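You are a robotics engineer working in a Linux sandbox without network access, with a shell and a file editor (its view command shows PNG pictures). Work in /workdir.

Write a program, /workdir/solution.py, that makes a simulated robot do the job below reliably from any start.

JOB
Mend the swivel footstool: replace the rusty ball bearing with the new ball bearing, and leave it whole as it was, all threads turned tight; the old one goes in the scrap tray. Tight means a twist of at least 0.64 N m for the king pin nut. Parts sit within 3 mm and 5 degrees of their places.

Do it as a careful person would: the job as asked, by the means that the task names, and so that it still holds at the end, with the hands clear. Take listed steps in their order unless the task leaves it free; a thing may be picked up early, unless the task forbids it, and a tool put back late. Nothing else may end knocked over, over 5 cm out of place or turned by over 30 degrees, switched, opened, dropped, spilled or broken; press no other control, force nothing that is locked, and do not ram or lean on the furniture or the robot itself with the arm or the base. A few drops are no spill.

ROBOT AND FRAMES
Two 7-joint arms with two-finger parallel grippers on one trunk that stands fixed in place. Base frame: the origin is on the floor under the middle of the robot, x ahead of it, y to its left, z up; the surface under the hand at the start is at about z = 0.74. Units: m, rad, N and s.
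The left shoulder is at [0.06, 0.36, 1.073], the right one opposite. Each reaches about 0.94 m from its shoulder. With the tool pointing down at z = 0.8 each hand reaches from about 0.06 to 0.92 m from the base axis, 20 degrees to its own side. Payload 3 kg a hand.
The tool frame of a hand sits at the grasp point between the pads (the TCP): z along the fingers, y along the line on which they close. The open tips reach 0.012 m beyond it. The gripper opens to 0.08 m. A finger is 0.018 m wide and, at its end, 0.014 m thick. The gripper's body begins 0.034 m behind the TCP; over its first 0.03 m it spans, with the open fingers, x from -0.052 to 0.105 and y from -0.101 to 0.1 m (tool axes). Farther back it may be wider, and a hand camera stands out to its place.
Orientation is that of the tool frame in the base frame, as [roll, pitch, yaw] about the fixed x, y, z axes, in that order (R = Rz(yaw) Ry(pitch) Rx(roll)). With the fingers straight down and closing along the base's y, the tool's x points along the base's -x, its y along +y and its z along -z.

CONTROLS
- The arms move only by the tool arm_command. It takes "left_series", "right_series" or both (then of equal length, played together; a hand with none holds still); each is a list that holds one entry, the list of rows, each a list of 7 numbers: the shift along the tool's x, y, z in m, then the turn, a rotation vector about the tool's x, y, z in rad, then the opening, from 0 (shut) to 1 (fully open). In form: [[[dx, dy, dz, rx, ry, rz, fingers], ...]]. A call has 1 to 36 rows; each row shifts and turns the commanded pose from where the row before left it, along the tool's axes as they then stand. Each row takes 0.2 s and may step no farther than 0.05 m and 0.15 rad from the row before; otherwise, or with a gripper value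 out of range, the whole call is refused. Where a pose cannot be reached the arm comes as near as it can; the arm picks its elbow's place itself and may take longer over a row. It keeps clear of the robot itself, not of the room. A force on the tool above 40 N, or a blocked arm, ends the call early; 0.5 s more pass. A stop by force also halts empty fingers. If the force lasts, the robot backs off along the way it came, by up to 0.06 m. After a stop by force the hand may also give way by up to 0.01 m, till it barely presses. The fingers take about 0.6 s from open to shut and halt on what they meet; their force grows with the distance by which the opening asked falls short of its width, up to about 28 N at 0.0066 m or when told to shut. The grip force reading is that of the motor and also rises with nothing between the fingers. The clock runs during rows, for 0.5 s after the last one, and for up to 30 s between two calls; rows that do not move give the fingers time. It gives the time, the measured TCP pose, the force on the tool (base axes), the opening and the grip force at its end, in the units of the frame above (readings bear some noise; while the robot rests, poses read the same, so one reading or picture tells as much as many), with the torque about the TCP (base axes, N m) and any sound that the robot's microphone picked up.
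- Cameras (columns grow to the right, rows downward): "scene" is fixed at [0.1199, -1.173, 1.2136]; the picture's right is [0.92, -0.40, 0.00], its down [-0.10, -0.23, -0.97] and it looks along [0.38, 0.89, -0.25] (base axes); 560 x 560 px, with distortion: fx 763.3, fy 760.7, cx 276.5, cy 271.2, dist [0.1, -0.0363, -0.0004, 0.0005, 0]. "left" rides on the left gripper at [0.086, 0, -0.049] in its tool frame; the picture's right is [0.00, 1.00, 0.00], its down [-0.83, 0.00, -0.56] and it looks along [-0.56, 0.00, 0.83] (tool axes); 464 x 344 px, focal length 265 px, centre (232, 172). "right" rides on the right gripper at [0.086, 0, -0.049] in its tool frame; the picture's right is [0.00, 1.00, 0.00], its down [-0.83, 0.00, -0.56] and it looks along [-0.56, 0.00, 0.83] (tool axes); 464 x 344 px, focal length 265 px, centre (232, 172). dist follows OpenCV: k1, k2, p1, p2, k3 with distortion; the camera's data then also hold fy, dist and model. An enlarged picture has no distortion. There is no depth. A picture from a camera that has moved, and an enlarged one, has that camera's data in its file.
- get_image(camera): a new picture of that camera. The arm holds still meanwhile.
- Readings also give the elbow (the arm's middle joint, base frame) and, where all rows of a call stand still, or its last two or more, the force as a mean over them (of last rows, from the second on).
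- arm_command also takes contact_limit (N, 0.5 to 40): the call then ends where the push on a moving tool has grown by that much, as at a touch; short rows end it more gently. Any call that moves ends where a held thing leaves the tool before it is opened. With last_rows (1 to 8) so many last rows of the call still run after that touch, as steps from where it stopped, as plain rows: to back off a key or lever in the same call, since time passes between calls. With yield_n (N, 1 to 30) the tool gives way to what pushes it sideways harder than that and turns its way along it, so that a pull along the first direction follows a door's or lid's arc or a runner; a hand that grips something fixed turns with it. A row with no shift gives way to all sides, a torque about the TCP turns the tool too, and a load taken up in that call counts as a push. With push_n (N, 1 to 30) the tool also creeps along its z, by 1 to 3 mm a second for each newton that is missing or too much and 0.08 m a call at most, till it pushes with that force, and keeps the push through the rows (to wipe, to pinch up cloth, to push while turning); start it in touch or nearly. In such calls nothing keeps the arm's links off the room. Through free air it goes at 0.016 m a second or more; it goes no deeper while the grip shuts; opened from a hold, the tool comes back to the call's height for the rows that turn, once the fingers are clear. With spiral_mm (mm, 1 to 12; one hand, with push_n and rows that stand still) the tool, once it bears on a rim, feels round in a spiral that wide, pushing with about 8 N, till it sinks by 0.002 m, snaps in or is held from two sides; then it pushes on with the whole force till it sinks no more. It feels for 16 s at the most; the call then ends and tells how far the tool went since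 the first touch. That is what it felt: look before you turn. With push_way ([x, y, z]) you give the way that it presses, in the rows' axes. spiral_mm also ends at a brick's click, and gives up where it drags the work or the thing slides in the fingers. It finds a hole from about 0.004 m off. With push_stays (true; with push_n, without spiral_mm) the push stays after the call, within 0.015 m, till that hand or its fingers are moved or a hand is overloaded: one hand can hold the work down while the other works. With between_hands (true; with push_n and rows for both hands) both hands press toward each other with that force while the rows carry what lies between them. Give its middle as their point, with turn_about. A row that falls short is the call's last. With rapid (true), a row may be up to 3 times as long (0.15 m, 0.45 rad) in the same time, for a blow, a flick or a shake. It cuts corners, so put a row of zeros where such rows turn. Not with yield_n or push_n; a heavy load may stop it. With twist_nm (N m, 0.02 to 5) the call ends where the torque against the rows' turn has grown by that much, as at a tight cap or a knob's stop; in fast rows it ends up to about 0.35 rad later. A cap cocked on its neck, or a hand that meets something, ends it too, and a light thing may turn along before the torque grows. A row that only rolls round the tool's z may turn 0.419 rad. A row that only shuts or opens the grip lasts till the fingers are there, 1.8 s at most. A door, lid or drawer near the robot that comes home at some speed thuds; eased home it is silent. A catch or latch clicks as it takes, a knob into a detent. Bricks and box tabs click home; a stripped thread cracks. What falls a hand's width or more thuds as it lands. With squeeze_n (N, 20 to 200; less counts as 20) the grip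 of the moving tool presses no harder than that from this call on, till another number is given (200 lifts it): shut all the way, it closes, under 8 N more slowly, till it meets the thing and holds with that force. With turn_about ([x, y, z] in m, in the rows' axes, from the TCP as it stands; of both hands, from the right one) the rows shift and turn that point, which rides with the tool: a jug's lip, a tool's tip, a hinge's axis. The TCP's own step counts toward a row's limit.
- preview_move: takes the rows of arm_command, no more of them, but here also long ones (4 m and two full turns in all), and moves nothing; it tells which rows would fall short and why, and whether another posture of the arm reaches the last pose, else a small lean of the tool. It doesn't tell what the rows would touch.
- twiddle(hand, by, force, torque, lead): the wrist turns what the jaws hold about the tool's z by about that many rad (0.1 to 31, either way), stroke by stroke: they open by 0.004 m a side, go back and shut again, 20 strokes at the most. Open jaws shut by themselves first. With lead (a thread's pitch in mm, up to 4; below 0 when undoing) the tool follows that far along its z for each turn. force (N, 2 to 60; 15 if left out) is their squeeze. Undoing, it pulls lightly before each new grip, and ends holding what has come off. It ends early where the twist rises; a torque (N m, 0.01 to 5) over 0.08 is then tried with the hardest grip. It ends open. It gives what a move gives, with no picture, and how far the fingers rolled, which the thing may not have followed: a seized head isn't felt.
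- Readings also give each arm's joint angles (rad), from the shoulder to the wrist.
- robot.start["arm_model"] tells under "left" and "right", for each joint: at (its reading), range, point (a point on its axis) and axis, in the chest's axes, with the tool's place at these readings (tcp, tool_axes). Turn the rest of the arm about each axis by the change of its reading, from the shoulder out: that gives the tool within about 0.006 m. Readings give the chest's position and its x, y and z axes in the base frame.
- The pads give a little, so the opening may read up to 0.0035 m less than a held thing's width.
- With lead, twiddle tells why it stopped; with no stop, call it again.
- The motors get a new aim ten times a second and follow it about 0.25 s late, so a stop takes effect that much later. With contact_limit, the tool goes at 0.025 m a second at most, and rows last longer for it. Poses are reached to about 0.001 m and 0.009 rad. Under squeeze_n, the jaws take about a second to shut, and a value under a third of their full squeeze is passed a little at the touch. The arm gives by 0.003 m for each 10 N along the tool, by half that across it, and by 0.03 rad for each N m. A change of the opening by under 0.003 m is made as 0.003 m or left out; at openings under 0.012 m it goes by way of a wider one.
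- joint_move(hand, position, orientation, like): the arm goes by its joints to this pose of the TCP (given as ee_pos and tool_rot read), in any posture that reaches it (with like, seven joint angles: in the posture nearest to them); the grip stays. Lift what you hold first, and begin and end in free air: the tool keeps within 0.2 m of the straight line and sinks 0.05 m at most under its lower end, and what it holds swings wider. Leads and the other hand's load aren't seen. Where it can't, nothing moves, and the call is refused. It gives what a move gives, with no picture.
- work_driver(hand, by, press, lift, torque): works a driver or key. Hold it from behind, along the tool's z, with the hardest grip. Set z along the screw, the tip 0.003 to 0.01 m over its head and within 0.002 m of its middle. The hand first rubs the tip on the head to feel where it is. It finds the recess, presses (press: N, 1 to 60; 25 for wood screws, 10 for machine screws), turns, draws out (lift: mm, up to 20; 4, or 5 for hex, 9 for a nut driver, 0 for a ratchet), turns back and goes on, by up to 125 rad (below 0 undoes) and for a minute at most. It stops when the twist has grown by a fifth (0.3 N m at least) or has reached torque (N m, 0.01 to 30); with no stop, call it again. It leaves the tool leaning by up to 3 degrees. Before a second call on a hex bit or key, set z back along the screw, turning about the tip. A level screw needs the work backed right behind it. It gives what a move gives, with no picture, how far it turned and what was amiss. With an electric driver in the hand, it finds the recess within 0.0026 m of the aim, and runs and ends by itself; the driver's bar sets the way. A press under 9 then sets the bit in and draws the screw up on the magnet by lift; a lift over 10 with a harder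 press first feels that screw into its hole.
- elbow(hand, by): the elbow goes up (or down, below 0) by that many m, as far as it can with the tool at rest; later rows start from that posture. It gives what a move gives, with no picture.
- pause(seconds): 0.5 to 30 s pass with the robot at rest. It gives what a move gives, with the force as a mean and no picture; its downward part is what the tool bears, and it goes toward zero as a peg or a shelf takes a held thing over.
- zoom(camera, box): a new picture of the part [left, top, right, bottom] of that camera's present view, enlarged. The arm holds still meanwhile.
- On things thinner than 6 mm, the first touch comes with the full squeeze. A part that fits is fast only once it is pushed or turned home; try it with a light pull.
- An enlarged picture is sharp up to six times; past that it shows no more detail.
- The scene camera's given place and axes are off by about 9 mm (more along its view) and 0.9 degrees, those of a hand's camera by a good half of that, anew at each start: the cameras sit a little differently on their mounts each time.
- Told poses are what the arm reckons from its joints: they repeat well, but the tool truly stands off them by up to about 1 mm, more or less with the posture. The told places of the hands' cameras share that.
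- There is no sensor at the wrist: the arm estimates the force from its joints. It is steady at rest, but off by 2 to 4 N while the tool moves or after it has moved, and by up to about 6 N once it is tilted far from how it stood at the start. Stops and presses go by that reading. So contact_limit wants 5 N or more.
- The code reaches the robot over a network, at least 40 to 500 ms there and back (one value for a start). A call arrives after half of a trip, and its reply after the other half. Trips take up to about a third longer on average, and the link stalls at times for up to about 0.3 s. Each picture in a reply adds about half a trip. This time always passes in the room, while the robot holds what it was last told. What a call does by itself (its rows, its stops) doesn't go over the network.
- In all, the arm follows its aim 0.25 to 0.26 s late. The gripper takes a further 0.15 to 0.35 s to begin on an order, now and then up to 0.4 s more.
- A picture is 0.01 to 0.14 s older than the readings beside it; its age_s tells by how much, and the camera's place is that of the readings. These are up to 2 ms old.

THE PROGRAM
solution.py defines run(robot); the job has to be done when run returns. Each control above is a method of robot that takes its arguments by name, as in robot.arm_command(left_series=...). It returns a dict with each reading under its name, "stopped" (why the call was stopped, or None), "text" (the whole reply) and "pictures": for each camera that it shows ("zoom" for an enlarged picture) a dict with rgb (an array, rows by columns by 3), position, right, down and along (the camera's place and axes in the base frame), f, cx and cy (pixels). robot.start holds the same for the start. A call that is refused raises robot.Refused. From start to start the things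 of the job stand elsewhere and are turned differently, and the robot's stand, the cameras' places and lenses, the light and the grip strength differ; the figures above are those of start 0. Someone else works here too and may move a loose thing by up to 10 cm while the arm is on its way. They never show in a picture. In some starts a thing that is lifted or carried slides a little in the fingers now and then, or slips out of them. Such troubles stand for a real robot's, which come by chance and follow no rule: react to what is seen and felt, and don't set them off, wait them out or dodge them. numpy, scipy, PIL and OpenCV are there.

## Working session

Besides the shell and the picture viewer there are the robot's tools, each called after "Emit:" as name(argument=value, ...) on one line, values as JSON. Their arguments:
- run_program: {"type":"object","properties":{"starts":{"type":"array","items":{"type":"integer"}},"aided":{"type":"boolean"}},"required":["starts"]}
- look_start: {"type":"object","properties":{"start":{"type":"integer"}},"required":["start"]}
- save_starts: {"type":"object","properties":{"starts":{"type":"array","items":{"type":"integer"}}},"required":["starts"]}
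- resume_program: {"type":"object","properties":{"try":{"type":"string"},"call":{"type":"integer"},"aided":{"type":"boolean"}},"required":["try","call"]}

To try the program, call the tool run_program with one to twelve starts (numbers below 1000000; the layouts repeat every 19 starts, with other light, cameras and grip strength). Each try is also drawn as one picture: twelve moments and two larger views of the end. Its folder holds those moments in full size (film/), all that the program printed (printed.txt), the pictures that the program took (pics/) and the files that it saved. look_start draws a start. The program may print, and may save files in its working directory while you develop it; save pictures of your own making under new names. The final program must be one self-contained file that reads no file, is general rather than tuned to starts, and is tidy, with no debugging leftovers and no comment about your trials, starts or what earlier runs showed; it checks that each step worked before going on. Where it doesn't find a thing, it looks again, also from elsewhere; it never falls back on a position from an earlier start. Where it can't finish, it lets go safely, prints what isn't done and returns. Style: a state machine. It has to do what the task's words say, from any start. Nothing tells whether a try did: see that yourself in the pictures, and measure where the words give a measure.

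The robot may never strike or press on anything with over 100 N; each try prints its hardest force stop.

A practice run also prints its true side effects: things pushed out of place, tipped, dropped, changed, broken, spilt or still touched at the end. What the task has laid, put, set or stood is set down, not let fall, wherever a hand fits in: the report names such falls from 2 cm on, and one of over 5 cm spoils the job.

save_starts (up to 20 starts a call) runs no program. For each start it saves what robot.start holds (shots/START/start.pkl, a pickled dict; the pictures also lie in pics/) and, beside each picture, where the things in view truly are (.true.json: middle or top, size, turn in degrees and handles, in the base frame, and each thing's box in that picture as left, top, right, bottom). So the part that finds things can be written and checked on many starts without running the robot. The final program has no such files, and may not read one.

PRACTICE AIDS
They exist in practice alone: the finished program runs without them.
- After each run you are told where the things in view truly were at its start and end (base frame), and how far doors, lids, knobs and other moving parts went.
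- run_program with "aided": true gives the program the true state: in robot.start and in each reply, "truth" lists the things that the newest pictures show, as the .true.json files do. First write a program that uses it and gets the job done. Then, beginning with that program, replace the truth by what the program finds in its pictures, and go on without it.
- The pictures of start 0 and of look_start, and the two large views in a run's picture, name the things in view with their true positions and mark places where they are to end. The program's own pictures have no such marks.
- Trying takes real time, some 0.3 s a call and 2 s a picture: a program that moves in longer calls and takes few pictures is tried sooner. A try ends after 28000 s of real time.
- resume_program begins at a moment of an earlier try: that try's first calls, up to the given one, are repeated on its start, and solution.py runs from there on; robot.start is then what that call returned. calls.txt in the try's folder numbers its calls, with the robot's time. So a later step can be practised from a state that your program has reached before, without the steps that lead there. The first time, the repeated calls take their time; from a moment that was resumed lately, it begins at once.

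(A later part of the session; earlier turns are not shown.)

```bash
cd /workdir; sed -n 1,380p src/p6_job.py
```

```text
# ---------------------------------------------------------------- the job

PITCH = 0.0015
PRESS, PRESS_RADIUS = 34.0, 0.08
JAW_CLEAR = 0.022
TRAY_FLOOR = 0.004
TWIST_AIM, TWIST_ENOUGH, TWIST_LOOSE = 1.2, 1.0, 0.4
MOST_VISITS = 30


class Job(Bench):
    """The states of the job. Each does its step, checks it and names the next one."""

    def __init__(self, robot):
        super().__init__(robot)
        self.mishaps = (Setback, robot.Refused, np.linalg.LinAlgError, cv2.error)
        self.interrupted = None
        self.failed_strokes = 0
        self.seat_on_base = 0.0
        self.nut_tight = False

    def run(self):
        state, visits = self.survey, Counter()
        state = _resume(self, state)  #dbg
        while state:
            _state(self, state)  #dbg
            if state not in (self.recover, self.tidy):
                self.interrupted = state
            visits[state] += 1
            try:
                if visits[state] > MOST_VISITS:
                    raise Stuck("it does not come right")
                state = state()
            except self.mishaps as setback:
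                log("SETBACK", setback, "" if isinstance(setback, Setback) else _tb.format_exc())  #dbg
                print(f"Trying again, since {setback}.")
                state = self.recover
            except Stuck as reason:
                log("STUCK", reason)  #dbg
                print(f"Leaving a step undone, since {reason}.")
                visits.clear()
                state = self.skip_step()

    # ---- the stool

    def over_pin(self, height, roll=0.0):
        return self.over(self.left, self.stool[:3, 3], height, roll)

    def seat_of(self, thing, yaw=0.0):
        """The pose of a part in its place on the stool."""
        return pose(*self.stool[:2, 3], self.stool[2, 3] + thing.seated, yaw)

    def is_seated(self, thing):
        return (thing.on_stool and thing.place is not None
                and abs(thing.place[2, 3] - self.seat_of(thing)[2, 3]) < 0.0022)

    def seat_yaw(self):
        """The seat's turn when it stands on the base as it did at first."""
        return yaw_of(self.base.place) + self.seat_on_base

    def follow_stool(self, axis):
        """Notes where the king pin, with all that is on it, now stands."""
        self.stool[:2, 3] = axis[:2, 3]
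        for thing in self.things:
            if thing.on_stool and thing.place is not None:
                thing.place[:2, 3] = axis[:2, 3]

    def sight_axis(self, thing, height=0.0, spread=UPRIGHT, heights=(0.0,)):
        """Finds the king pin, or the nut at about this height on it, from where the left hand is."""
        guess = raised(self.seat_of(thing), height)
        for reach in (0.004, 0.02):
            found = self.sight(self.left, thing, guess, reach, None, spread, None, heights)
            if found:
                thing.place = level(found.place)
                self.follow_stool(thing.place)
                return thing.place
        thing.lose(guess)
        raise Setback(f"the {thing.name} is not where it was")

    def sight_cross(self):
        """Notes how the cross, which swivels freely, stands on the stool; tells whether it was seen."""
        arm, cross = self.left, self.cross
        self.use(arm, self.over_pin(0.1))
        guess = self.seat_of(cross, yaw_of(cross.place))
        found = self.sight(arm, cross, guess, 0.006, 0.1) or self.sight(arm, cross, guess, 0.03, pi / 4)
        if found:
            cross.place = level(found.place)
            if distance(cross.place, self.stool) > 0.003:
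                self.follow_stool(cross.place)
        return bool(found)

    def confirm_cross(self):
        if not self.sight_cross():
            self.cross.lose(self.cross.place)
            raise Setback("the cross is not where it was")

    def sight_base(self):
        """Notes how the base's feet are turned, within an eighth of a turn of how they were."""
        arm, base = self.left, self.base
        guess = pose(*self.stool[:2, 3], TABLE + base.height, yaw_of(base.place))
        for roll in (0.0, -1.0, 1.0):
            self.use(arm, self.over_pin(0.15, roll) @ pose(-0.04))
            found = self.sight(arm, base, guess, 0.004, pi / 4, least=0.3)
            if found:
                base.place = level(found.place)
                return

    def swivel(self, yaw):
        """Grips the seat on the stool and swivels it, with the cross under it, to this turn."""
        arm, seat = self.left, self.seat
        turned = self.seat_of(seat, yaw)
        self.fetch(arm, seat, [turned], lift=False)
        arm.go(turned @ inverse(self.seat_of(seat, yaw_of(seat.place))) @ arm.aim)
        seat.place = level(arm.pose @ arm.held)
        self.cross.place = self.seat_of(self.cross, yaw)

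    # ---- states: taking stock

    def survey(self):
        """Maps the table and finds the stool, the spanner, the new bearing and the tray."""
        self.seat.on_stool = True
        for arm, lookout in self.lookouts:
            self.use(arm, lookout)
            for opening in (0.0, arm.FULL_OPENING):
                arm.set_fingers(opening)
                self.table.add(arm.look())
            if lookout[0, 3] > 0.6:
                for thing in [self.seat] if arm is self.left else [self.spanner, self.new, self.tray]:
                    if thing.place is None:
                        self.scan(arm, thing)
        for thing in (self.seat, self.new, self.spanner, self.tray):
            if thing.place is None:
                self.search(thing)
        return self.study_spanner

    def study_spanner(self):
        """Calibrates the right camera on the spanner."""
        self.calibrate(self.right, self.spanner, self.spanner.shape,
                       [(0, -0.02, 0.26), (-50, 0.0, 0.2), (30, 0.0, 0.2), (90, 0.02, 0.2), (150, 0.04, 0.2),
                        (60, 0.0, 0.27)], 0.0005)
        return self.study_seat

    def study_seat(self):
        """Tells the seat's two ends apart by the corners of its slots, and calibrates the left camera on them."""
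        seat, arm = self.seat, self.left
        self.use(arm, self.over(arm, seat.place[:3, 3], 0.17) @ pose(-0.02))
        view = arm.look(surroundings(SLOTS, seat.place, 0.02))
        fits = [locate(view, SLOTS, [seat.place @ pose(z=height, yaw=way + turn) for turn in (-0.08, 0, 0.08)
                                     for height in (-0.006, 0.006)], 0.02, 0.0012, ROUGHLY) for way in (0, pi)]
        log("seat ways", [(fmt(f.place), round(float(f.quality), 2)) for f in fits])  #dbg
        best = max(fits, key=lambda fit: fit.quality)
        if best.quality < SURE:
            seat.lose(seat.place)
            raise Setback("the seat is not where it was")
        seat.place = pose(*best.place[:2, 3], seat.place[2, 3], yaw_of(best.place))
        self.calibrate(arm, seat, SLOTS, [(0, -0.02, 0.17), (-70, 0.0, 0.08), (-150, 0.0, 0.08),
                                          (-100, -0.02, 0.17), (20, 0.0, 0.08), (95, 0.0, 0.08)], 0.0005)
        self.stool = raised(seat.place, -seat.seated)
        self.base.place = seat.place.copy()
        for thing in (self.nut, self.cross, self.ring, self.rusty, self.pin):
            thing.on_stool, thing.place = True, self.seat_of(thing, yaw_of(seat.place))
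        return self.lift_seat

    # ---- states: taking the stool apart

    def lift_seat(self):
        """Swivels the seat until an arm of the cross points at the right shoulder, lifts it off and lays it aside."""
        arm = self.left
        if self.seat.on_stool:
            toward = bearing_to(self.stool[:3, 3], self.right.shoulder)
            self.swivel(self.seat_yaw() + wrap(toward - self.seat_yaw(), pi / 2))
            self.lift(arm)
        if arm.load:
            self.put_aside(arm)
        return self.study_nut

    def study_nut(self):
        """Feels the height of the nut, refines the camera's mount on its sharp edges, and looks at the base.

        The mount also tells how near to its jaw the spanner must be held for the camera to see it.
        """
        arm, nut = self.left, self.nut
        arm.opening = 0.006
        self.use(arm, self.over_pin(0.05))
        self.sight_axis(nut, 0.0, LYING, (-0.002, 0.0, 0.002))
        arm.go(self.over_pin(TIPS + 0.008))
        touched = arm.feel((0, 0, -0.016), 6.0, 0.0015)
        felt = arm.pose[2, 3] - TIPS
        log("nut felt at", felt, "seen at", nut.place[2, 3])  #dbg
        arm.go(self.over_pin(0.05))
        if not touched or abs(felt - nut.place[2, 3]) > 0.004:
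            raise Setback("the nut is not felt where it is seen")
        nut.place[2, 3] = felt
        arm.opening = 0.05
        self.calibrate(arm, nut, NUT, [(0, 0.0, 0.03), (-90, 0.0, 0.03), (-180, 0.0, 0.03), (-150, 0.055, 0.03),
                                       (-60, 0.0, 0.13), (30, 0.055, 0.03), (90, 0.0, 0.03)], 0.0001)
        self.stool[2, 3] = nut.place[2, 3]
        self.follow_stool(nut.place)
        self.spanner.hold_at(max(self.spanner.grips[0][0, 3], arm.camera.place()[0, 3] - 0.005))
        seat_yaw = self.seat_yaw()
        self.sight_base()
        self.seat_on_base = seat_yaw - yaw_of(self.base.place)
        return self.loosen_nut

    def loosen_nut(self):
        """Works the spanner until the nut turns freely; where that cannot be told, the fingers try it."""
        if self.failed_strokes % 3 == 2:
            self.failed_strokes += 1
            return self.unscrew_nut
        swing, twist = self.work_spanner(radians(45), 3.0)
        if twist < TWIST_LOOSE or swing > radians(35):
            self.failed_strokes = 0
            return self.unscrew_nut
        return self.loosen_nut

    def unscrew_nut(self):
        """Spins the loosened nut off with the fingers and lays it aside."""
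        arm, nut = self.left, self.nut
        if arm.load is self.spanner:
            self.put_aside(arm)
        if nut.on_stool and not arm.load:
            before = self.fingers_round_nut(0.003)
            self.twiddle(-8.0 if before < 0.001 else -16.0)
            if arm.squeeze < 5 or abs(arm.width - nut.width) > 0.004:
                arm.go(raised(arm.aim, 0.02), 0.005)
                risen = self.nut_height(before + 0.002) > before + 0.001
                return self.unscrew_nut if risen or before > 0.001 else self.loosen_nut
            arm.load, arm.opening, arm.makeshift = nut, 0.0, False
            arm.held = pose(y=arm.midline) @ inverse(nut.grips[0])
        if nut.on_stool:
            self.lift(arm)
        if arm.load:
            self.put_aside(arm)
        self.failed_strokes = 0
        return self.strip_pin

    def strip_pin(self):
        """Takes the cross, the ring and the rusty bearing off the king pin, one at a time."""
        arm = self.left
        if not arm.load:
            thing = next((thing for thing in (self.cross, self.ring, self.rusty) if thing.on_stool), None)
            if thing is None:
                return self.scrap_bearing
            self.fetch(arm, thing)
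        elif arm.load.on_stool:
            self.lift(arm)
        if arm.load is self.rusty:
            return self.scrap_bearing
        self.put_aside(arm)
        return self.strip_pin

    def tray_places(self):
        """Places on the tray's floor, turned so that the fingers open along its length."""
        floor = raised(self.tray.place, TRAY_FLOOR + self.rusty.height - self.tray.height)
        return [floor @ pose(yaw=way + turn) for turn in (0, -0.3, 0.3) for way in (-pi / 2, pi / 2)]

    def is_scrapped(self):
        rusty, tray = self.rusty, self.tray
        if rusty.place is None or tray.place is None:
            return False
        x, y, z = (inverse(tray.place) @ rusty.place)[:3, 3]
        return abs(x) < 0.036 and abs(y) < 0.026 and z < -0.005 and tilt_of(rusty.place) < radians(10)

    def scrap_bearing(self):
        """Lays the rusty bearing in the scrap tray."""
        if self.is_scrapped():
            return self.stack_pin
        if self.tray.place is None:
            self.search(self.tray)
        arm, place = self.carrier(self.rusty, self.tray_places())
        self.fetch(arm, self.rusty)
        self.use(arm, raised(place @ inverse(arm.held), 0.13))
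        self.confirm(arm, self.tray)
        carrier, place = self.carrier(self.rusty, self.tray_places())
        if carrier is arm:
            self.set_down(arm, place)
        return self.scrap_bearing

    # ---- states: putting it together

    def stack_pin(self):
        """Puts the new bearing, the ring and the cross on the king pin, one at a time."""
        arm = self.left
        thing = next((thing for thing in (self.new, self.ring, self.cross) if not self.is_seated(thing)), None)
        if thing is None:
            return self.start_nut
        if thing is self.cross:
            yaw = yaw_of(thing.home)
            self.fetch(arm, thing, [self.seat_of(thing, yaw)])
        else:
            self.fetch(arm, thing)
            yaw = yaw_of(self.over_pin(0.0) @ arm.held)
        self.line_up(yaw)
        self.lower_into_place(self.seat_of(thing, yaw), thing.height - thing.seated)
        thing.on_stool = True
        self.release(arm)
        self.confirm(arm, thing)
        if not self.is_seated(thing):
            raise Setback(f"the {thing.name} does not sit in its place")
        return self.stack_pin

    def line_up(self, yaw):
        """Brings the part in hand over the king pin, and looks at both."""
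        arm = self.left
        self.use(arm, pose(*self.stool[:2, 3], self.stool[2, 3] + 0.06, yaw) @ inverse(arm.held))
        if not self.check_grip(arm) or tilt_of(arm.held) > radians(8):
            self.put_aside(arm)
            raise Setback("the part sits badly in the fingers")
        self.sight_axis(self.pin)

    def lower_into_place(self, place, depth):
        """Lowers the part in hand by this depth, over the king pin or into the cross's holes."""
        arm, thing = self.left, self.left.load
        hand = place @ inverse(arm.held)
        arm.go(raised(hand, depth + 0.01))
        arm.settle(raised(hand, depth + 0.003))
        spirals = [3.0, 5.0]
        for _ in range(8):
            before = arm.pose[2, 3]
            touched = arm.feel_to(hand[2, 3] - 0.007, 8.0)
            blocked = before - arm.pose[2, 3] < 0.0006
            log("inserted", touched, np.round(1000 * (arm.pose - hand)[:3, 3], 1), arm.force)  #dbg
            if touched and arm.pose[2, 3] < hand[2, 3] + (0.003 if blocked else 0.0015):
                return
            if not touched or (blocked and not spirals):
                break
            if blocked:
                arm.play([arm.aim] * 2, push_n=8.0, spiral_mm=spirals.pop(0))
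                log("spiral", fmt(arm.pose), DBG.reply["stopped"])  #dbg
        arm.go(raised(arm.aim, hand[2, 3] + depth + 0.01 - arm.pose[2, 3]), 0.004)
        self.put_aside(arm)
        raise Setback(f"the {thing.name} does not go into its place")

    def start_nut(self):
        """Sets the nut on the king pin and turns it until the thread holds it."""
        arm, nut = self.left, self.nut
        if nut.on_stool:
            if arm.load:
                self.release(arm)
            return self.run_nut_down
        self.fetch(arm, nut)
        if not self.is_seated(self.cross):
            return self.stack_pin
        yaw = yaw_of(self.over_pin(0.0, radians(105)) @ arm.held)
        self.line_up(yaw)
        hand = raised(self.seat_of(nut, yaw), nut.height) @ inverse(arm.held)
        arm.go(raised(hand, 0.01))
        arm.settle(raised(hand, 0.003))
        nut.on_stool = arm.feel_to(hand[2, 3] - 0.007)
        log("nut on pin", nut.on_stool, np.round(1000 * (arm.pose - hand)[:3, 3], 1), arm.force)  #dbg
        if nut.on_stool:
            start = arm.aim @ arm.held
            arm.play([raised(start @ pose(yaw=-angle), -0.002 - PITCH * angle / (2 * pi)) @ inverse(arm.held)
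                      for angle in np.linspace(0, radians(300), 40)])
            log("turned", fmt(start), fmt(arm.pose @ arm.held), arm.force, arm.torque)  #dbg
            arm.go(arm.pose)
            nut.on_stool = arm.feel((0, 0, 0.005), 6.0, 0.001)
        if not nut.on_stool:
            arm.go(raised(arm.aim, 0.02))
            raise Setback("the thread has not taken the nut")
        log("pulled", fmt(arm.pose @ arm.held))  #dbg
        return self.start_nut

    def run_nut_down(self):
        """Spins the nut down with the fingers until it sits."""
        arm, nut = self.left, self.nut
        if not nut.on_stool:
            return self.start_nut
        before = self.fingers_round_nut(0.0)
        stopped = self.twiddle(min(16.0, 2 * pi * max(before, 0.0) / PITCH + 2.0), torque=0.15)
        arm.go(raised(arm.aim, 0.02), 0.005)
        after = self.nut_height(max(0.0, before - 0.003))
        return self.tighten_nut if stopped and after < 0.001 else self.run_nut_down

    def tighten_nut(self):
        """Works the spanner until the twist is well over what is asked."""
        _, twist = self.work_spanner(radians(-50), TWIST_AIM)
        self.nut_tight = twist >= TWIST_ENOUGH
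        return self.return_spanner if self.nut_tight else self.tighten_nut
```

```bash
cd /workdir; sed -n 380,744p src/p6_job.py
```

```text
    def is_returned(self):
        spanner = self.spanner
        return spanner.place is not None and (spanner.home is None or (
            distance(spanner.place, spanner.home) < 0.025
            and abs(wrap(yaw_of(spanner.place) - yaw_of(spanner.home))) < radians(12)))

    def return_spanner(self):
        """Lays the spanner back where it was taken from."""
        spanner = self.spanner
        if self.is_returned():
            return self.fit_seat
        home = pose(*spanner.home[:2, 3], TABLE + spanner.height, yaw_of(spanner.home))
        arm, place = self.carrier(spanner, [home])
        self.fetch(arm, spanner, [place])
        self.set_down(arm, place)
        return self.return_spanner

    def fit_seat(self):
        """Lowers the seat's pegs into the cross."""
        arm, seat = self.left, self.seat
        if self.is_seated(seat):
            return self.swivel_seat
        if seat.on_stool:
            self.fetch(arm, seat)
        if arm.load:
            self.put_aside(arm)
        self.nut_height(0.0)
        self.sight_base()
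        self.confirm_cross()
        yaw = yaw_of(self.cross.home) + wrap(yaw_of(self.cross.place) - yaw_of(self.cross.home), pi / 2)
        place = pose(*self.cross.place[:2, 3], self.seat_of(seat)[2, 3], yaw)
        self.fetch(arm, seat, [place, self.seat_of(seat, self.seat_yaw())])
        self.use(arm, raised(place @ inverse(arm.held), 0.04))
        self.check_grip(arm)
        self.lower_into_place(place, 0.012)
        seat.place, seat.on_stool = level(arm.pose @ arm.held), True
        return self.swivel_seat

    def swivel_seat(self):
        """Swivels the seat back to how it stood, lets go and looks whether it sits."""
        arm, seat = self.left, self.seat
        if not arm.load and not self.is_seated(seat):
            return self.fit_seat
        if not arm.load and abs(wrap(yaw_of(seat.place) - self.seat_yaw())) < radians(2.5):
            return self.finish
        self.swivel(self.seat_yaw())
        self.release(arm)
        self.confirm(arm, seat)
        return self.swivel_seat

    def finish(self):
        """Lays down whatever is still in hand, takes the hands clear and tells how the job stands."""
        with suppress(*self.mishaps):
            self.leave_stool()
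        for arm, step in product(self.arms, (self.let_go, self.park)):
            with suppress(*self.mishaps):
                step(arm)
        steps = {"the rusty bearing is not in the tray": self.is_scrapped(),
                 "the new bearing is not in the stool": self.new.on_stool,
                 "the nut is not tightened": self.nut_tight,
                 "the spanner is not back in its place": self.is_returned(),
                 "the seat is not back on": self.nut_tight and self.is_seated(self.seat)}
        undone = [text for text, done in steps.items() if not done]
        print("Not done: " + "; ".join(undone) + "." if undone else "The footstool is mended.")
        log("FINISH", undone)  #dbg
        return None

    # ---- the spanner

    def steadying_pose(self):
        """Where the right hand's fingertips rest on the cross."""
        arm, cross = self.right, self.cross.place
        toward = bearing_to(cross[:3, 3], arm.shoulder)
        way = toward + wrap(yaw_of(cross) - toward, pi / 2)
        point = transform(pose(*cross[:3, 3], way), (PRESS_RADIUS, 0, 0.015))
        hands = [self.over(arm, point, 0.0) @ pose(pitch=-radians(lean)) for lean in (38, 45, 52)]
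        return next((hand for hand in hands if arm.stretch(hand) < 0.69), hands[-1])

    def spanner_hand(self, side, swing=0.0, back=0.0, up=0.0):
        """The hand's pose with the jaw on one of the nut's six sides, swung round it, drawn back or lifted."""
        jaw = self.nut.place @ pose(z=up, yaw=pi / 6 + side * pi / 3 + swing) @ pose(-back)
        return jaw @ pose(yaw=-self.spanner.jaw_turn, pitch=radians(0.5)) @ inverse(self.left.held)

    def plan_stroke(self, swing):
        """The side of the nut to work from, and how much of the swing the arms allow from there.

        A stroke is best when it is long enough, and pushes the stool along the steadied arm of the cross.
        Only where there is no such stroke is the arm taken to the very end of its reach.
        """
        arm, nut = self.left, self.nut.place[:3, 3]
        steadied = bearing_to(nut, self.steadying_pose()[:3, 3])
        hardest = radians(10 if swing > 0 else 28)

        def handle(side, angle):
            return wrap(bearing_to(nut, self.spanner_hand(side, angle)[:3, 3]) - steadied - pi)

        def possible(side, angle, stretch, margin):
            hands = [self.spanner_hand(side, angle, back) for back in (0.0, JAW_CLEAR)]
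            return -radians(52) < handle(side, angle) < radians(85) and all(
                arm.reaches(hand, stretch, margin) and arm.roll(hand) > arm.roll_range[0] for hand in hands)

        for least, *limits in ((radians(12), 0.71, -0.12), (radians(5), 0.716, -0.2)):
            strokes = []
            for side in range(6):
                *_, end = 0.0, *takewhile(lambda angle: possible(side, angle, *limits), np.linspace(0, swing, 26))
                if abs(end) > least:
                    peak = handle(side, np.clip(end, -hardest, hardest))
                    strokes.append((min(abs(end), radians(20)) * (1 + 0.6 * abs(math.sin(peak))), side, end))
            log("strokes", [(round(math.degrees(handle(s[1], 0))), round(math.degrees(s[2]))) for s in sorted(strokes, reverse=True)], "failed", self.failed_strokes)  #dbg
            if strokes:
                return sorted(strokes, reverse=True)[self.failed_strokes % len(strokes)][1:]
        raise Stuck("the spanner cannot be brought to the nut")

    def sight_nut(self, side):
        """Looks at the nut past the spanner in hand, from near where the jaw will go on."""
        arm, hand = self.left, self.spanner_hand(side, up=0.03)
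        self.use(arm, min((hand @ pose(-0.03, aside) for aside in (-0.032, 0.032)), key=arm.stretch))
        self.sight_axis(self.nut, self.nut.place[2, 3] - self.stool[2, 3], LYING)

    def ready_spanner(self, swing):
        """Brings the spanner over the nut; gives the side to work from and the swing that it allows."""
        arm, spanner = self.left, self.spanner
        if arm.load is None:
            self.confirm_cross()
        self.fetch(arm, spanner)
        _checkpoint(self)  #dbg
        arm.rise_to(self.safe_height(arm))
        if not self.check_grip(arm) or tilt_of(arm.held) > radians(10):
            spanner.balance(arm.held[2, 0])
            self.put_aside(arm)
            raise Setback("the spanner sits badly in the fingers")
        self.sight_nut(self.plan_stroke(swing)[0])
        return self.plan_stroke(swing)

    def seat_jaw(self, side):
        """Slides the jaw onto the nut, weaving a little so that its tips find the flats."""
        arm = self.left
        self.travel(arm, self.spanner_hand(side, 0, JAW_CLEAR + 0.002, 0.015))
        self.check_grip(arm)
        arm.settle(self.spanner_hand(side, 0, JAW_CLEAR + 0.002, 0.004), 0.001)
        arm.settle(self.spanner_hand(side, 0, JAW_CLEAR), 0.0005)
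        ahead = (self.spanner_hand(side) - self.spanner_hand(side, 0, 1.0))[:3, 3]
        across = np.cross([0, 0, 1], ahead)

        def missing():
            return (self.spanner_hand(side) - arm.pose)[:3, 3] @ ahead

        for sway in (0.0012, 0.002, 0.0025):
            start, rest = arm.aim, missing() - 0.011
            arm.play([pose(*(ahead * rest * k / 20 + across * sway * math.sin(k * pi / 2))) @ start
                      for k in range(1, 21)], contact_limit=10.0)
            log("weave %.1f" % (1000 * missing()), arm.force)  #dbg
            if missing() < 0.0135:
                break
            arm.settle(self.spanner_hand(side, 0, JAW_CLEAR), 0.0005)
        for _ in range(2):
            if missing() > 0.0015:
                arm.feel(ahead * (missing() - 0.0003), 8.0)
        log("jaw in %.1f" % (1000 * missing()), arm.force)  #dbg

    def sight_jaw(self):
        """Where the spanner's jaw is, by a look at how it sits in the fingers."""
        arm = self.left
        held = self.sight_load(arm)
        if held is None:
            raise Setback("the spanner's jaw is not to be seen")
        return arm.pose @ held @ pose(yaw=self.spanner.jaw_turn)

    def is_round_nut(self, jaw):
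        """Tells whether the nut is well inside a jaw at this pose, and square with it."""
        jaw = inverse(self.nut.place) @ jaw
        log("jaw offset", 1000 * jaw[:3, 3], "turn %.1f" % math.degrees(wrap(yaw_of(jaw) - pi / 6, pi / 3)))  #dbg
        return (np.linalg.norm(jaw[:2, 3]) < 0.004 and abs(jaw[2, 3]) < 0.005
                and abs(wrap(yaw_of(jaw) - pi / 6, pi / 3)) < radians(10))

    def follow_jaw(self, jaw):
        """Notes how far the stool has slid with the jaw, while an arm of its cross stayed under the right hand."""
        pressed = self.right.pose[:3, 3]
        turn = bearing_to(jaw[:3, 3], pressed) - bearing_to(self.stool[:3, 3], pressed)
        log("slid", 1000 * (jaw - self.stool)[:2, 3])  #dbg
        self.cross.place = self.cross.place @ pose(yaw=turn)
        self.follow_stool(jaw)

    def draw_jaw(self):
        """Draws the jaw right off the nut before lifting it, since it would bind if it tilted."""
        arm = self.left
        jaw = level(arm.pose @ arm.held) @ pose(yaw=self.spanner.jaw_turn)
        arm.go(pose(*(-JAW_CLEAR * jaw[:3, 0])) @ arm.aim, 0.003)
        arm.go(raised(arm.aim, 0.03), 0.005)

    def steady_stool(self, swing):
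        """Presses on the cross with the right hand, down and against the push that the spanner will give."""
        arm, hand = self.right, self.steadying_pose()
        arm.opening = 0.005
        self.travel(arm, pose(*(-0.08 * level(hand)[:3, 0])) @ raised(hand, 0.07))
        arm.go(raised(hand, 0.008))
        for _ in range(2):
            touched = arm.feel_to(hand[2, 3] - 0.014)
            if arm.pose[2, 3] < hand[2, 3] + 0.003:
                break
        log("steady", touched, fmt(arm.pose), fmt(hand), arm.stretch(hand))  #dbg
        if not touched:
            raise Setback("the right hand missed the cross")
        axis = self.nut.place[:3, 3]
        outward = pose(yaw=bearing_to(axis, hand[:3, 3]))[:3, 0]
        push = pose(yaw=bearing_to(axis, self.left.pose[:3, 3]) + math.copysign(pi / 2, swing) + swing / 4)[:3, 0]
        wanted = np.r_[arm.force[:2], PRESS] + 9.0 * (push @ outward) * outward
        for share in (0.7, 0.8, 1.0):
            lack = share * (wanted - arm.force)
            arm.go(pose(*(-(lack @ outward) * outward / 3000 - [0, 0, lack[2] / 1700])) @ arm.aim, 0.002)
            log("press", arm.force, wanted, fmt(arm.pose), fmt(arm.aim))  #dbg

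    def leave_stool(self):
        arm = self.right
        if (self.stool is not None and not arm.load and distance(arm.pose, self.stool) < 0.12
                and arm.pose[2, 3] > PIN_TOP - 0.02 and tilt_of(arm.pose) > radians(30)):
            arm.go(raised(arm.pose, 0.01), 0.004)
            arm.go(pose(*(-0.15 * level(arm.aim)[:3, 0])) @ raised(arm.aim, 0.07))

    def swing_spanner(self, swing, limit):
        """Swings the spanner round the nut and eases off again; gives the angle and the twist at the stroke's end.

        The stroke ends early where the twist reaches the limit, the shank prises the fingers apart, or the arm
        can go no farther.
        """
        arm, axis = self.left, pose(*self.nut.place[:3, 3])
        start, way = arm.aim, np.sign(swing)
        arm.play([start] * 2)
        force, torque, width = arm.force, arm.torque, arm.width
        twists, angle = [0.0], 0.0
        widths = []  #dbg
        while angle < abs(swing) and np.mean(twists[-2:]) < limit and arm.width < width + 0.0015:
            angle = min(abs(swing), angle + (0.03 if twists[-1] > limit - 0.4 else 0.06))
            if arm.play([axis @ pose(yaw=way * angle) @ inverse(axis) @ start]):
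                raise Setback("the spanner's stroke was stopped")
            if arm.hindered:
                break
            moment = arm.torque - torque + np.cross(arm.pose[:3, 3] - axis[:3, 3], arm.force - force)
            twists.append(-way * moment[2])
            widths.append(1000 * (arm.width - width))  #dbg
        log("twists", np.array(twists), "to %.1f°" % math.degrees(angle), "right", self.right.force, "widths", np.array(widths))  #dbg
        eased = axis @ pose(yaw=-way * 0.025 * max(twists[-1], 0.5)) @ inverse(axis) @ arm.pose
        arm.go(eased @ pose(yaw=-way * (arm.width - width) / self.spanner.width), 0.003)
        log("eased", arm.width, arm.force - force, arm.torque - torque)  #dbg
        return angle, np.mean(twists[-2:])

    def work_spanner(self, swing, limit):
        """One stroke of the spanner on the steadied stool; gives its angle and the twist at its end."""
        side, allowed = self.ready_spanner(swing)
        self.failed_strokes += 1
        try:
            self.seat_jaw(side)
            if not self.is_round_nut(self.sight_jaw()):
                raise Setback("the jaw did not go onto the nut")
            self.steady_stool(swing)
            angle, twist = self.swing_spanner(allowed, limit)
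            jaw = self.sight_jaw()
            self.follow_jaw(jaw)
        finally:
            if self.left.load:
                self.draw_jaw()
        self.leave_stool()
        if swing < 0:
            self.sight_nut(side)
            if not self.is_round_nut(jaw):
                raise Setback("the jaw came off the nut")
        if angle >= abs(allowed):
            self.failed_strokes = 0
        return angle, twist

    # ---- the nut between the fingers

    def twiddle(self, turn, **options):
        arm = self.left
        reply = self.robot.twiddle(hand=arm.side, by=turn, lead=math.copysign(PITCH * 1000, turn), force=20, **options)
        arm.take_reply(reply)
        arm.aim, arm.opening = arm.pose, arm.width
        log("twiddle", turn, fmt(arm.pose), arm.width, arm.squeeze, reply["stopped"], reply.get("fingers rolled"), reply.get("strokes"))  #dbg
        return reply["stopped"]

    def nut_height(self, expected):
        """Measures how far the nut stands over its seat on the king pin."""
        arm, nut = self.left, self.nut
        arm.opening = nut.width + 0.012
        self.use(arm, self.over_pin(0.045))
        return self.sight_axis(nut, expected, LYING, np.arange(-0.004, 0.0041, 0.002))[2, 3] - self.stool[2, 3]

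    def fingers_round_nut(self, deeper):
        """Lowers the open fingers round the nut, deeper if there is room; gives its height over its seat."""
        arm, nut = self.left, self.nut
        height = self.nut_height(nut.place[2, 3] - self.stool[2, 3])
        plan = self.plan_grip(arm, nut, nut.grips)
        if not plan:
            raise Stuck("the nut is out of reach")
        self.lower_fingers(arm, nut, raised(arm.gripping(*plan), -np.clip(height, 0.0, deeper)), 0.013)
        return height

    # ---- states: when things go wrong

    def recover(self):
        """Takes empty hands clear and finds what has gone missing."""
        self.leave_stool()
        for arm in self.arms:
            if not arm.load and arm.pose[2, 3] < 0.93:
                arm.set_fingers(max(arm.opening, arm.width + 0.012))
                arm.go(raised(arm.aim, 0.03), 0.008)
        for thing in self.things:
            missing = thing.place is None and thing.last_seen is not None and not self.holder(thing)
            if missing and not self.lies_on_stool(thing):
                self.search(thing)
                if thing.on_stool and self.stool is not None:
                    self.follow_stool(thing.place)
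        if self.is_seated(self.cross) and not self.seat.on_stool and not self.left.load:
            self.sight_cross()
        return self.tidy

    def lies_on_stool(self, thing):
        """Looks whether a part that went missing over the stool has come to rest on the king pin."""
        if self.stool is None or thing.seated is None or distance(thing.last_seen, self.stool) > 0.05:
            return False
        arm = self.left
        if not arm.load:
            arm.opening = arm.FULL_OPENING
        self.use(arm, self.over_pin(thing.seated + thing.standoff + 0.04))
        found = self.sight(arm, thing, self.seat_of(thing), 0.006, None, ROUGHLY, None, (0.0, 0.004, 0.008, 0.012))
        if (found and distance(found.place, self.stool) < 0.004 and tilt_of(found.place) < radians(3)
                and found.place[2, 3] > self.seat_of(thing)[2, 3] - 0.003):
            thing.place, thing.on_stool = level(found.place), True
        return thing.place is not None

    def tidy(self):
        """Takes up a fallen thing that leans on or lies over another; then goes back to the interrupted state."""
        thing = next((thing for thing in self.lying() if thing.grips and self.is_askew(thing)
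                      and not (thing is self.rusty and self.is_scrapped())), None)
        if thing is None:
            return self.interrupted
        for arm in self.arms:
            if arm.load:
                self.put_aside(arm)
        self.pick_up(self.left, thing)
        for arm in self.arms:
            if arm.load:
                self.put_aside(arm, self.left)
        return self.recover

    def skip_step(self):
        """The state after a step that is left undone: the next one if the stool can be made whole without it."""
        for thing in self.things:
            thing.last_seen = None
        return {self.scrap_bearing: self.stack_pin,
                self.return_spanner: self.fit_seat}.get(self.interrupted, self.finish)

    def let_go(self, arm):
        """Lays down the thing in hand: on a free spot if that can be done, and else where it is."""
        if arm.load and not arm.load.on_stool:
            with suppress(Stuck, *self.mishaps):
                self.put_aside(arm)
        if arm.load:
            arm.feel_to(TABLE + TIPS + TIP_GAP)
            self.release(arm)


def run(robot):
    Job(robot).run()
```

```bash
cd /workdir; cat src/p0_head.py src/p3_arm.py src/p4_table.py
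```

```text
"""Mend the swivel footstool: swap its rusty ball bearing for the new one.

The left hand does the work on the stool. The right hand steadies the stool
against the spanner and carries what lies out of the left hand's reach. Things
are found by matching their outlines in the pictures of the hand cameras.

Poses are 4x4 matrices. A thing's frame lies in the middle of its top face. A
hand's frame lies at its TCP, z toward the wrist and x away from its camera.
"""
import math
from collections import Counter, namedtuple
from contextlib import suppress
from itertools import product, takewhile
from math import pi, radians

import cv2
import numpy as np
from scipy.ndimage import gaussian_filter1d
from scipy.spatial import KDTree
from scipy.spatial.transform import Rotation


# ---------------------------------------------------------------- poses

def pose(x=0.0, y=0.0, z=0.0, yaw=0.0, pitch=0.0):
    cos, sin, cos_pitch, sin_pitch = math.cos(yaw), math.sin(yaw), math.cos(pitch), math.sin(pitch)
    return np.array([[cos * cos_pitch, -sin, cos * sin_pitch, x], [sin * cos_pitch, cos, sin * sin_pitch, y],
                     [-sin_pitch, 0.0, cos_pitch, z], [0.0, 0.0, 0.0, 1.0]])


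def from_twist(twist):
    """The pose of a shift followed by a rotation vector."""
    matrix = np.eye(4)
    matrix[:3, :3] = Rotation.from_rotvec(twist[3:]).as_matrix()
    matrix[:3, 3] = twist[:3]
    return matrix


def rolled(angle):
    return from_twist([0, 0, 0, angle, 0, 0])


def to_twist(matrix):
    return np.r_[matrix[:3, 3], Rotation.from_matrix(matrix[:3, :3]).as_rotvec()]


def inverse(matrix):
    return np.linalg.inv(matrix)


def transform(matrix, points):
    return np.asarray(points, float) @ matrix[:3, :3].T + matrix[:3, 3]


def raised(matrix, height):
    return pose(z=height) @ matrix


def yaw_of(matrix):
    return math.atan2(matrix[1, 0] - matrix[0, 1], matrix[0, 0] + matrix[1, 1])


def tilt_of(matrix):
    return math.acos(np.clip(matrix[2, 2], -1.0, 1.0))


def level(matrix):
    return pose(*matrix[:3, 3], yaw_of(matrix))


def wrap(angle, period=2 * pi):
    return (angle + period / 2) % period - period / 2


def distance(a, b):
    """The horizontal distance between two poses."""
    return float(np.linalg.norm(a[:2, 3] - b[:2, 3]))


def angle_between(a, b):
    return math.acos(np.clip(((a[:3, :3] * b[:3, :3]).sum() - 1) / 2, -1.0, 1.0))


def bearing_to(origin, point):
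    return math.atan2(point[1] - origin[1], point[0] - origin[0])


# ---------------------------------------------------------------- arms

class Setback(Exception):
    """A step went wrong in a way that a fresh attempt may mend."""


class Lost(Setback):
    """The thing in hand has slipped out of the fingers."""


class Arm:
    """One arm with its gripper and camera."""

    TOOL_AXES = np.array([-1.0, 1.0, -1.0])
    WRIST_BEHIND, WRIST_ASIDE = 0.207, 0.088
    FULL_OPENING = 0.08

    def __init__(self, robot, side, team):
        start = robot.start
        model = start["arm_model"][side]
        self.robot, self.side, self.team = robot, side, team
        self.shoulder = start["chest position"] + np.array(model["point"][1]) @ np.array(start["chest axes"])
        self.roll_sense = np.sign(model["axis"][6][2])
        self.roll_range = np.sort(np.array(model["range"][6]) * self.roll_sense)
        self.read(robot.pause(seconds=0.5))
        self.aim = self.pose
        self.opening = self.FULL_OPENING
        self.camera = Camera(robot.get_image(camera=side)["pictures"][side], self.pose)
        self.load = self.held = None
        self.makeshift = False
        self.midline = 0.0
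        team.append(self)

    def read(self, reply):
        side = self.side
        self.pose = pose(*reply[f"{side}_ee_pos"])
        self.pose[:3, :3] = Rotation.from_euler("xyz", reply[f"{side}_tool_rot"]).as_matrix() * self.TOOL_AXES
        self.force = np.array(reply[f"{side}_contact_force"])
        self.torque = np.array(reply[f"{side}_ft_torque"])
        self.width = reply[f"{side}_gripper_width"]
        self.squeeze = reply[f"{side}_grip_force"]
        self.last_joint = reply[f"{side}_joint angles"][6] * self.roll_sense
        self.elbow = np.array(reply[f"{side}_elbow"])
        self.hindered = any("out of reach" in name for name in reply)

    def take_reply(self, reply):
        """Takes in the readings of both arms; a stop sets every aim to the measured pose."""
        DBG.reply = reply  #dbg
        for arm in self.team:
            arm.read(reply)
            if reply["stopped"]:
                arm.aim = arm.pose
        if reply["stopped"] and "as much as was asked" not in reply["stopped"]: log(self.side, "STOP", reply["stopped"][:150], fmt(self.pose), self.force)  #dbg
        if "sound" in reply["text"].lower() or "hear" in reply["text"].lower(): log("SOUND", [l for l in reply["text"].splitlines() if "sound" in l.lower() or "hear" in l.lower()])  #dbg
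        if abs(self.elbow_aside()) > 0.17: log("ELBOW", self.side, "%.3f" % self.elbow_aside(), fmt(self.pose), reply[self.side + "_joint angles"])  #dbg
        if self.load and self.width < self.load.least_width:
            lost, self.load = self.load, None
            lost.lose(self.pose)
            lost.on_stool = False
            self.aim = self.pose
            raise Lost(f"the {lost.name} slipped out of the fingers")
        return reply["stopped"]

    def roll(self, hand, near=None):
        """The wrist's last joint at this pose, as the hand's turn away from the arm's direction."""
        near = self.roll_range.mean() if near is None else near
        return near + wrap(yaw_of(hand) - bearing_to(self.shoulder, hand[:3, 3]) - near)

    def wrist(self, hand):
        """Where the forearm ends at this pose: behind the hand, and a little toward the shoulder."""
        inward = (self.shoulder - hand[:3, 3]) @ hand[:3, :2]
        return transform(hand, [*(self.WRIST_ASIDE * inward / np.linalg.norm(inward)), self.WRIST_BEHIND])

    def forearm(self, hand):
        """Points along the lower part of the forearm, as low as it may lie at this pose."""
        return np.linspace(self.wrist(hand), self.shoulder, 20)[:7]

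    def stretch(self, hand):
        return np.linalg.norm(self.wrist(hand) - self.shoulder)

    def drawn_in(self, hand):
        """This pose or, if it overstretches the arm, one as much nearer to the shoulder as it takes."""
        inward = pose(yaw=bearing_to(hand[:3, 3], self.shoulder))[:3, 0]
        return pose(*inward * 1.1 * max(0.0, self.stretch(hand) - 0.716)) @ hand

    def reaches(self, hand, stretch=0.70, margin=0.12):
        low, high = self.roll_range
        return 0.27 < self.stretch(hand) < stretch and low + margin < self.roll(hand) < high - margin

    def elbow_aside(self):
        """How far the elbow stands to the left of the upright plane through shoulder and wrist."""
        wrist = transform(self.pose, (0, 0, self.WRIST_BEHIND))
        return (self.elbow - self.shoulder) @ pose(yaw=bearing_to(self.shoulder, wrist))[:3, 1]

    def raise_elbow(self):
        """Brings the elbow back on top if it has swung out, where it could meet the room."""
        if abs(self.elbow_aside()) > 0.12:
            self.take_reply(self.robot.elbow(hand=self.side, by=0.3))
            self.aim = self.pose

    def gripping(self, place, grip):
        """The pose at which the fingers, whose middle lies a little off the TCP, close evenly."""
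        return place @ grip @ pose(y=-self.midline)

    def short_of(self, hand):
        """How far the hand has yet to go along its axis to this pose."""
        return (self.pose - hand)[:3, 3] @ hand[:3, 2]

    def route(self, goal, step):
        """Poses on a straight way to the goal, turning the way that the wrist allows."""
        first = self.roll(self.aim, self.last_joint)
        last = self.roll(goal, first) if abs(self.roll(goal, first) - first) < 0.2 else self.roll(goal)
        ends = []
        for hand, roll in ((self.aim, first), (goal, last)):
            yaw = bearing_to(self.shoulder, hand[:3, 3]) + roll
            ends.append(np.r_[hand[:3, 3], yaw, to_twist(pose(yaw=-yaw) @ hand)[3:]])
        change = ends[1] - ends[0]
        turn = abs(change[3]) + np.linalg.norm(change[4:])
        count = max(1, math.ceil(max(np.linalg.norm(change[:3]) / step, turn / 0.14)))
        stops = (ends[0] + change * k / count for k in range(1, count + 1))
        return [pose(*stop[:4]) @ from_twist(np.r_[0, 0, 0, stop[4:]]) for stop in stops]

    def play(self, poses, **options):
        """Runs through the poses; gives the reason if the robot stopped on the way."""
        poses = [*poses, poses[-1]]
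        for first in range(0, len(poses), 36):
            rows = []
            for hand in poses[first:first + 36]:
                twist = to_twist(inverse(self.aim) @ hand) * np.tile(self.TOOL_AXES, 2)
                rows.append([*twist.tolist(), self.opening / self.FULL_OPENING])
                self.aim = hand
            stopped = self.take_reply(self.robot.arm_command(**{f"{self.side}_series": [rows]}, **options))
            if "out of reach" in DBG.reply["text"]: log("REACH", self.side, fmt(self.aim), fmt(self.pose), [v for k, v in DBG.reply.items() if "out of reach" in k])  #dbg
            if stopped or "push_n" in options:
                self.aim = self.pose
                return stopped
            miss = to_twist(inverse(self.aim) @ self.pose)
            give = np.linalg.norm(self.force) / 1200
            if np.linalg.norm(miss[:3]) > 0.015 + give or np.linalg.norm(miss[3:]) > 0.1:
                log("SHORT", self.side, fmt(self.aim), fmt(self.pose), DBG.reply[self.side + "_joint angles"])  #dbg
                self.aim = self.pose
                raise Setback(f"the {self.side} arm fell short of its way")
        return None

    def follow(self, poses):
        """Moves through free air."""
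        stopped = self.play(poses)
        if stopped:
            raise Setback(f"the {self.side} arm was stopped: {stopped}")

    def go(self, goal, step=None):
        self.follow(self.route(goal, step or (0.03 if self.load else 0.045)))

    def rise_to(self, height):
        """Goes straight up, and inward where it must to stay within reach."""
        if self.aim[2, 3] < height - 0.005:
            self.follow([self.drawn_in(hand) for hand in self.route(raised(self.aim, height - self.aim[2, 3]), 0.03)])

    def swing_over(self, goal):
        """Moves high over the table, by way of nearer points if the straight way would overstretch the arm."""
        excess = max(map(self.stretch, self.route(goal, 0.045))) - max(0.714, self.stretch(goal))
        if excess > 0.002:
            inward = pose(*pose(yaw=bearing_to(goal[:3, 3], self.shoulder))[:3, 0] * (excess + 0.02))
            self.go(inward @ self.aim)
            self.go(inward @ goal)
        self.go(goal)
        self.aim = self.pose

    def settle(self, goal, within=0.0004):
        self.go(goal)
        self.trim(goal, within)

    def trim(self, goal, within):
        """Works off the error that the arm is left with at its goal."""
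        for _ in range(5):
            miss = to_twist(inverse(self.pose) @ goal)
            if np.linalg.norm(miss[:3]) < within and np.linalg.norm(miss[3:]) < 0.01:
                break
            self.go(self.aim @ from_twist(0.8 * miss))

    def feel(self, shift, limit=6.0, step=0.002):
        """Shifts the hand slowly; tells whether it touched something on the way."""
        return bool(self.play(self.route(pose(*shift) @ self.aim, step), contact_limit=limit))

    def feel_to(self, height, limit=6.0, step=0.002):
        return self.feel((0, 0, height - self.pose[2, 3]), limit, step)

    def set_fingers(self, opening):
        self.opening = float(np.clip(opening, 0.0, self.FULL_OPENING))
        self.play([self.aim] * 2)

    def look(self, points=None):
        """A picture of the hand camera, enlarged on the given points where that helps."""
        return self.look_into(None if points is None else self.camera.zoom_box(self.pose, points))

    def look_into(self, box):
        reply = self.robot.zoom(camera=self.side, box=box) if box else self.robot.get_image(camera=self.side)
        DBG.picture(reply, self)  #dbg
        return View(reply["pictures"]["zoom" if box else self.side], self.camera, self.pose, self.width)


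# ---------------------------------------------------------------- the table

TABLE = 0.74


def tint(colours):
    """Colour without brightness: log red and log blue over green."""
    logs = np.log(np.asarray(colours, np.float32) + 8.0)
    return logs[..., ::2] - logs[..., 1:2]


class TableMap:
    """Where the table has been seen to be bare, and where only low things lie on it."""

    CELL = 0.005

    def __init__(self):
        x, y = np.meshgrid(np.arange(0.1, 1.2, self.CELL), np.arange(-0.7, 0.9, self.CELL), indexing="ij")
        self.points = np.dstack([x, y, np.full_like(x, TABLE)])
        self.bare, self.low = np.zeros((2, *x.shape), bool)

    def add(self, view):
        """Marks the large even patch that has the colour most common in this view."""
        pixels = view.project(self.points)
        seen = view.in_sight(pixels)
        colours = cv2.medianBlur(view.sample(pixels, cv2.medianBlur(view.image, 5)), 3)
        tints = tint(colours)
        counts, reds, blues = np.histogram2d(*tints[seen].T, bins=40, range=[[-1, 1], [-1, 1]])
        counts = cv2.GaussianBlur(counts, (0, 0), 1.0) * (blues[None, :-1] > reds[:-1, None] + 0.08)
        red, blue = np.unravel_index(counts.argmax(), counts.shape)
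        alike = np.linalg.norm(tints - [reds[red] + 0.025, blues[blue] + 0.025], axis=2) < 0.19
        logs = np.log(colours + 8.0)
        contrast = cv2.morphologyEx(logs, cv2.MORPH_GRADIENT, np.ones((3, 3))).max(2)
        _, patches = cv2.connectedComponents((seen & alike & (contrast < 0.12)).astype(np.uint8), connectivity=4)
        sizes = np.bincount(patches[patches > 0], minlength=2)
        patch = (patches == sizes.argmax()) & (patches > 0)
        if patch.any():
            view.camera.table_tints.append(np.median(tints[patch], axis=0))
        self.bare |= cv2.morphologyEx(patch.astype(np.uint8), cv2.MORPH_CLOSE, np.ones((5, 5))) > 0

    def within(self, centre, radius):
        return np.linalg.norm(self.points[..., :2] - centre[:2], axis=2) < radius

    def under(self, thing, margin=0.0):
        return np.any([self.within(transform(thing.place, (x, 0, 0)), radius + margin)
                       for x, radius in thing.footprint], axis=0)

    def clearance(self, free):
        """A function that gives the distance from points to the nearest cell that is not free."""
        distances = cv2.distanceTransform(free.astype(np.uint8), cv2.DIST_L2, 5) * self.CELL

        def at(points):
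            cells = np.round((np.asarray(points)[..., :2] - self.points[0, 0, :2]) / self.CELL).astype(int)
            cells = np.clip(cells, 0, np.array(free.shape) - 1)
            return distances[cells[..., 0], cells[..., 1]]
        return at

    def room(self):
        return self.clearance(self.bare | self.low)
```

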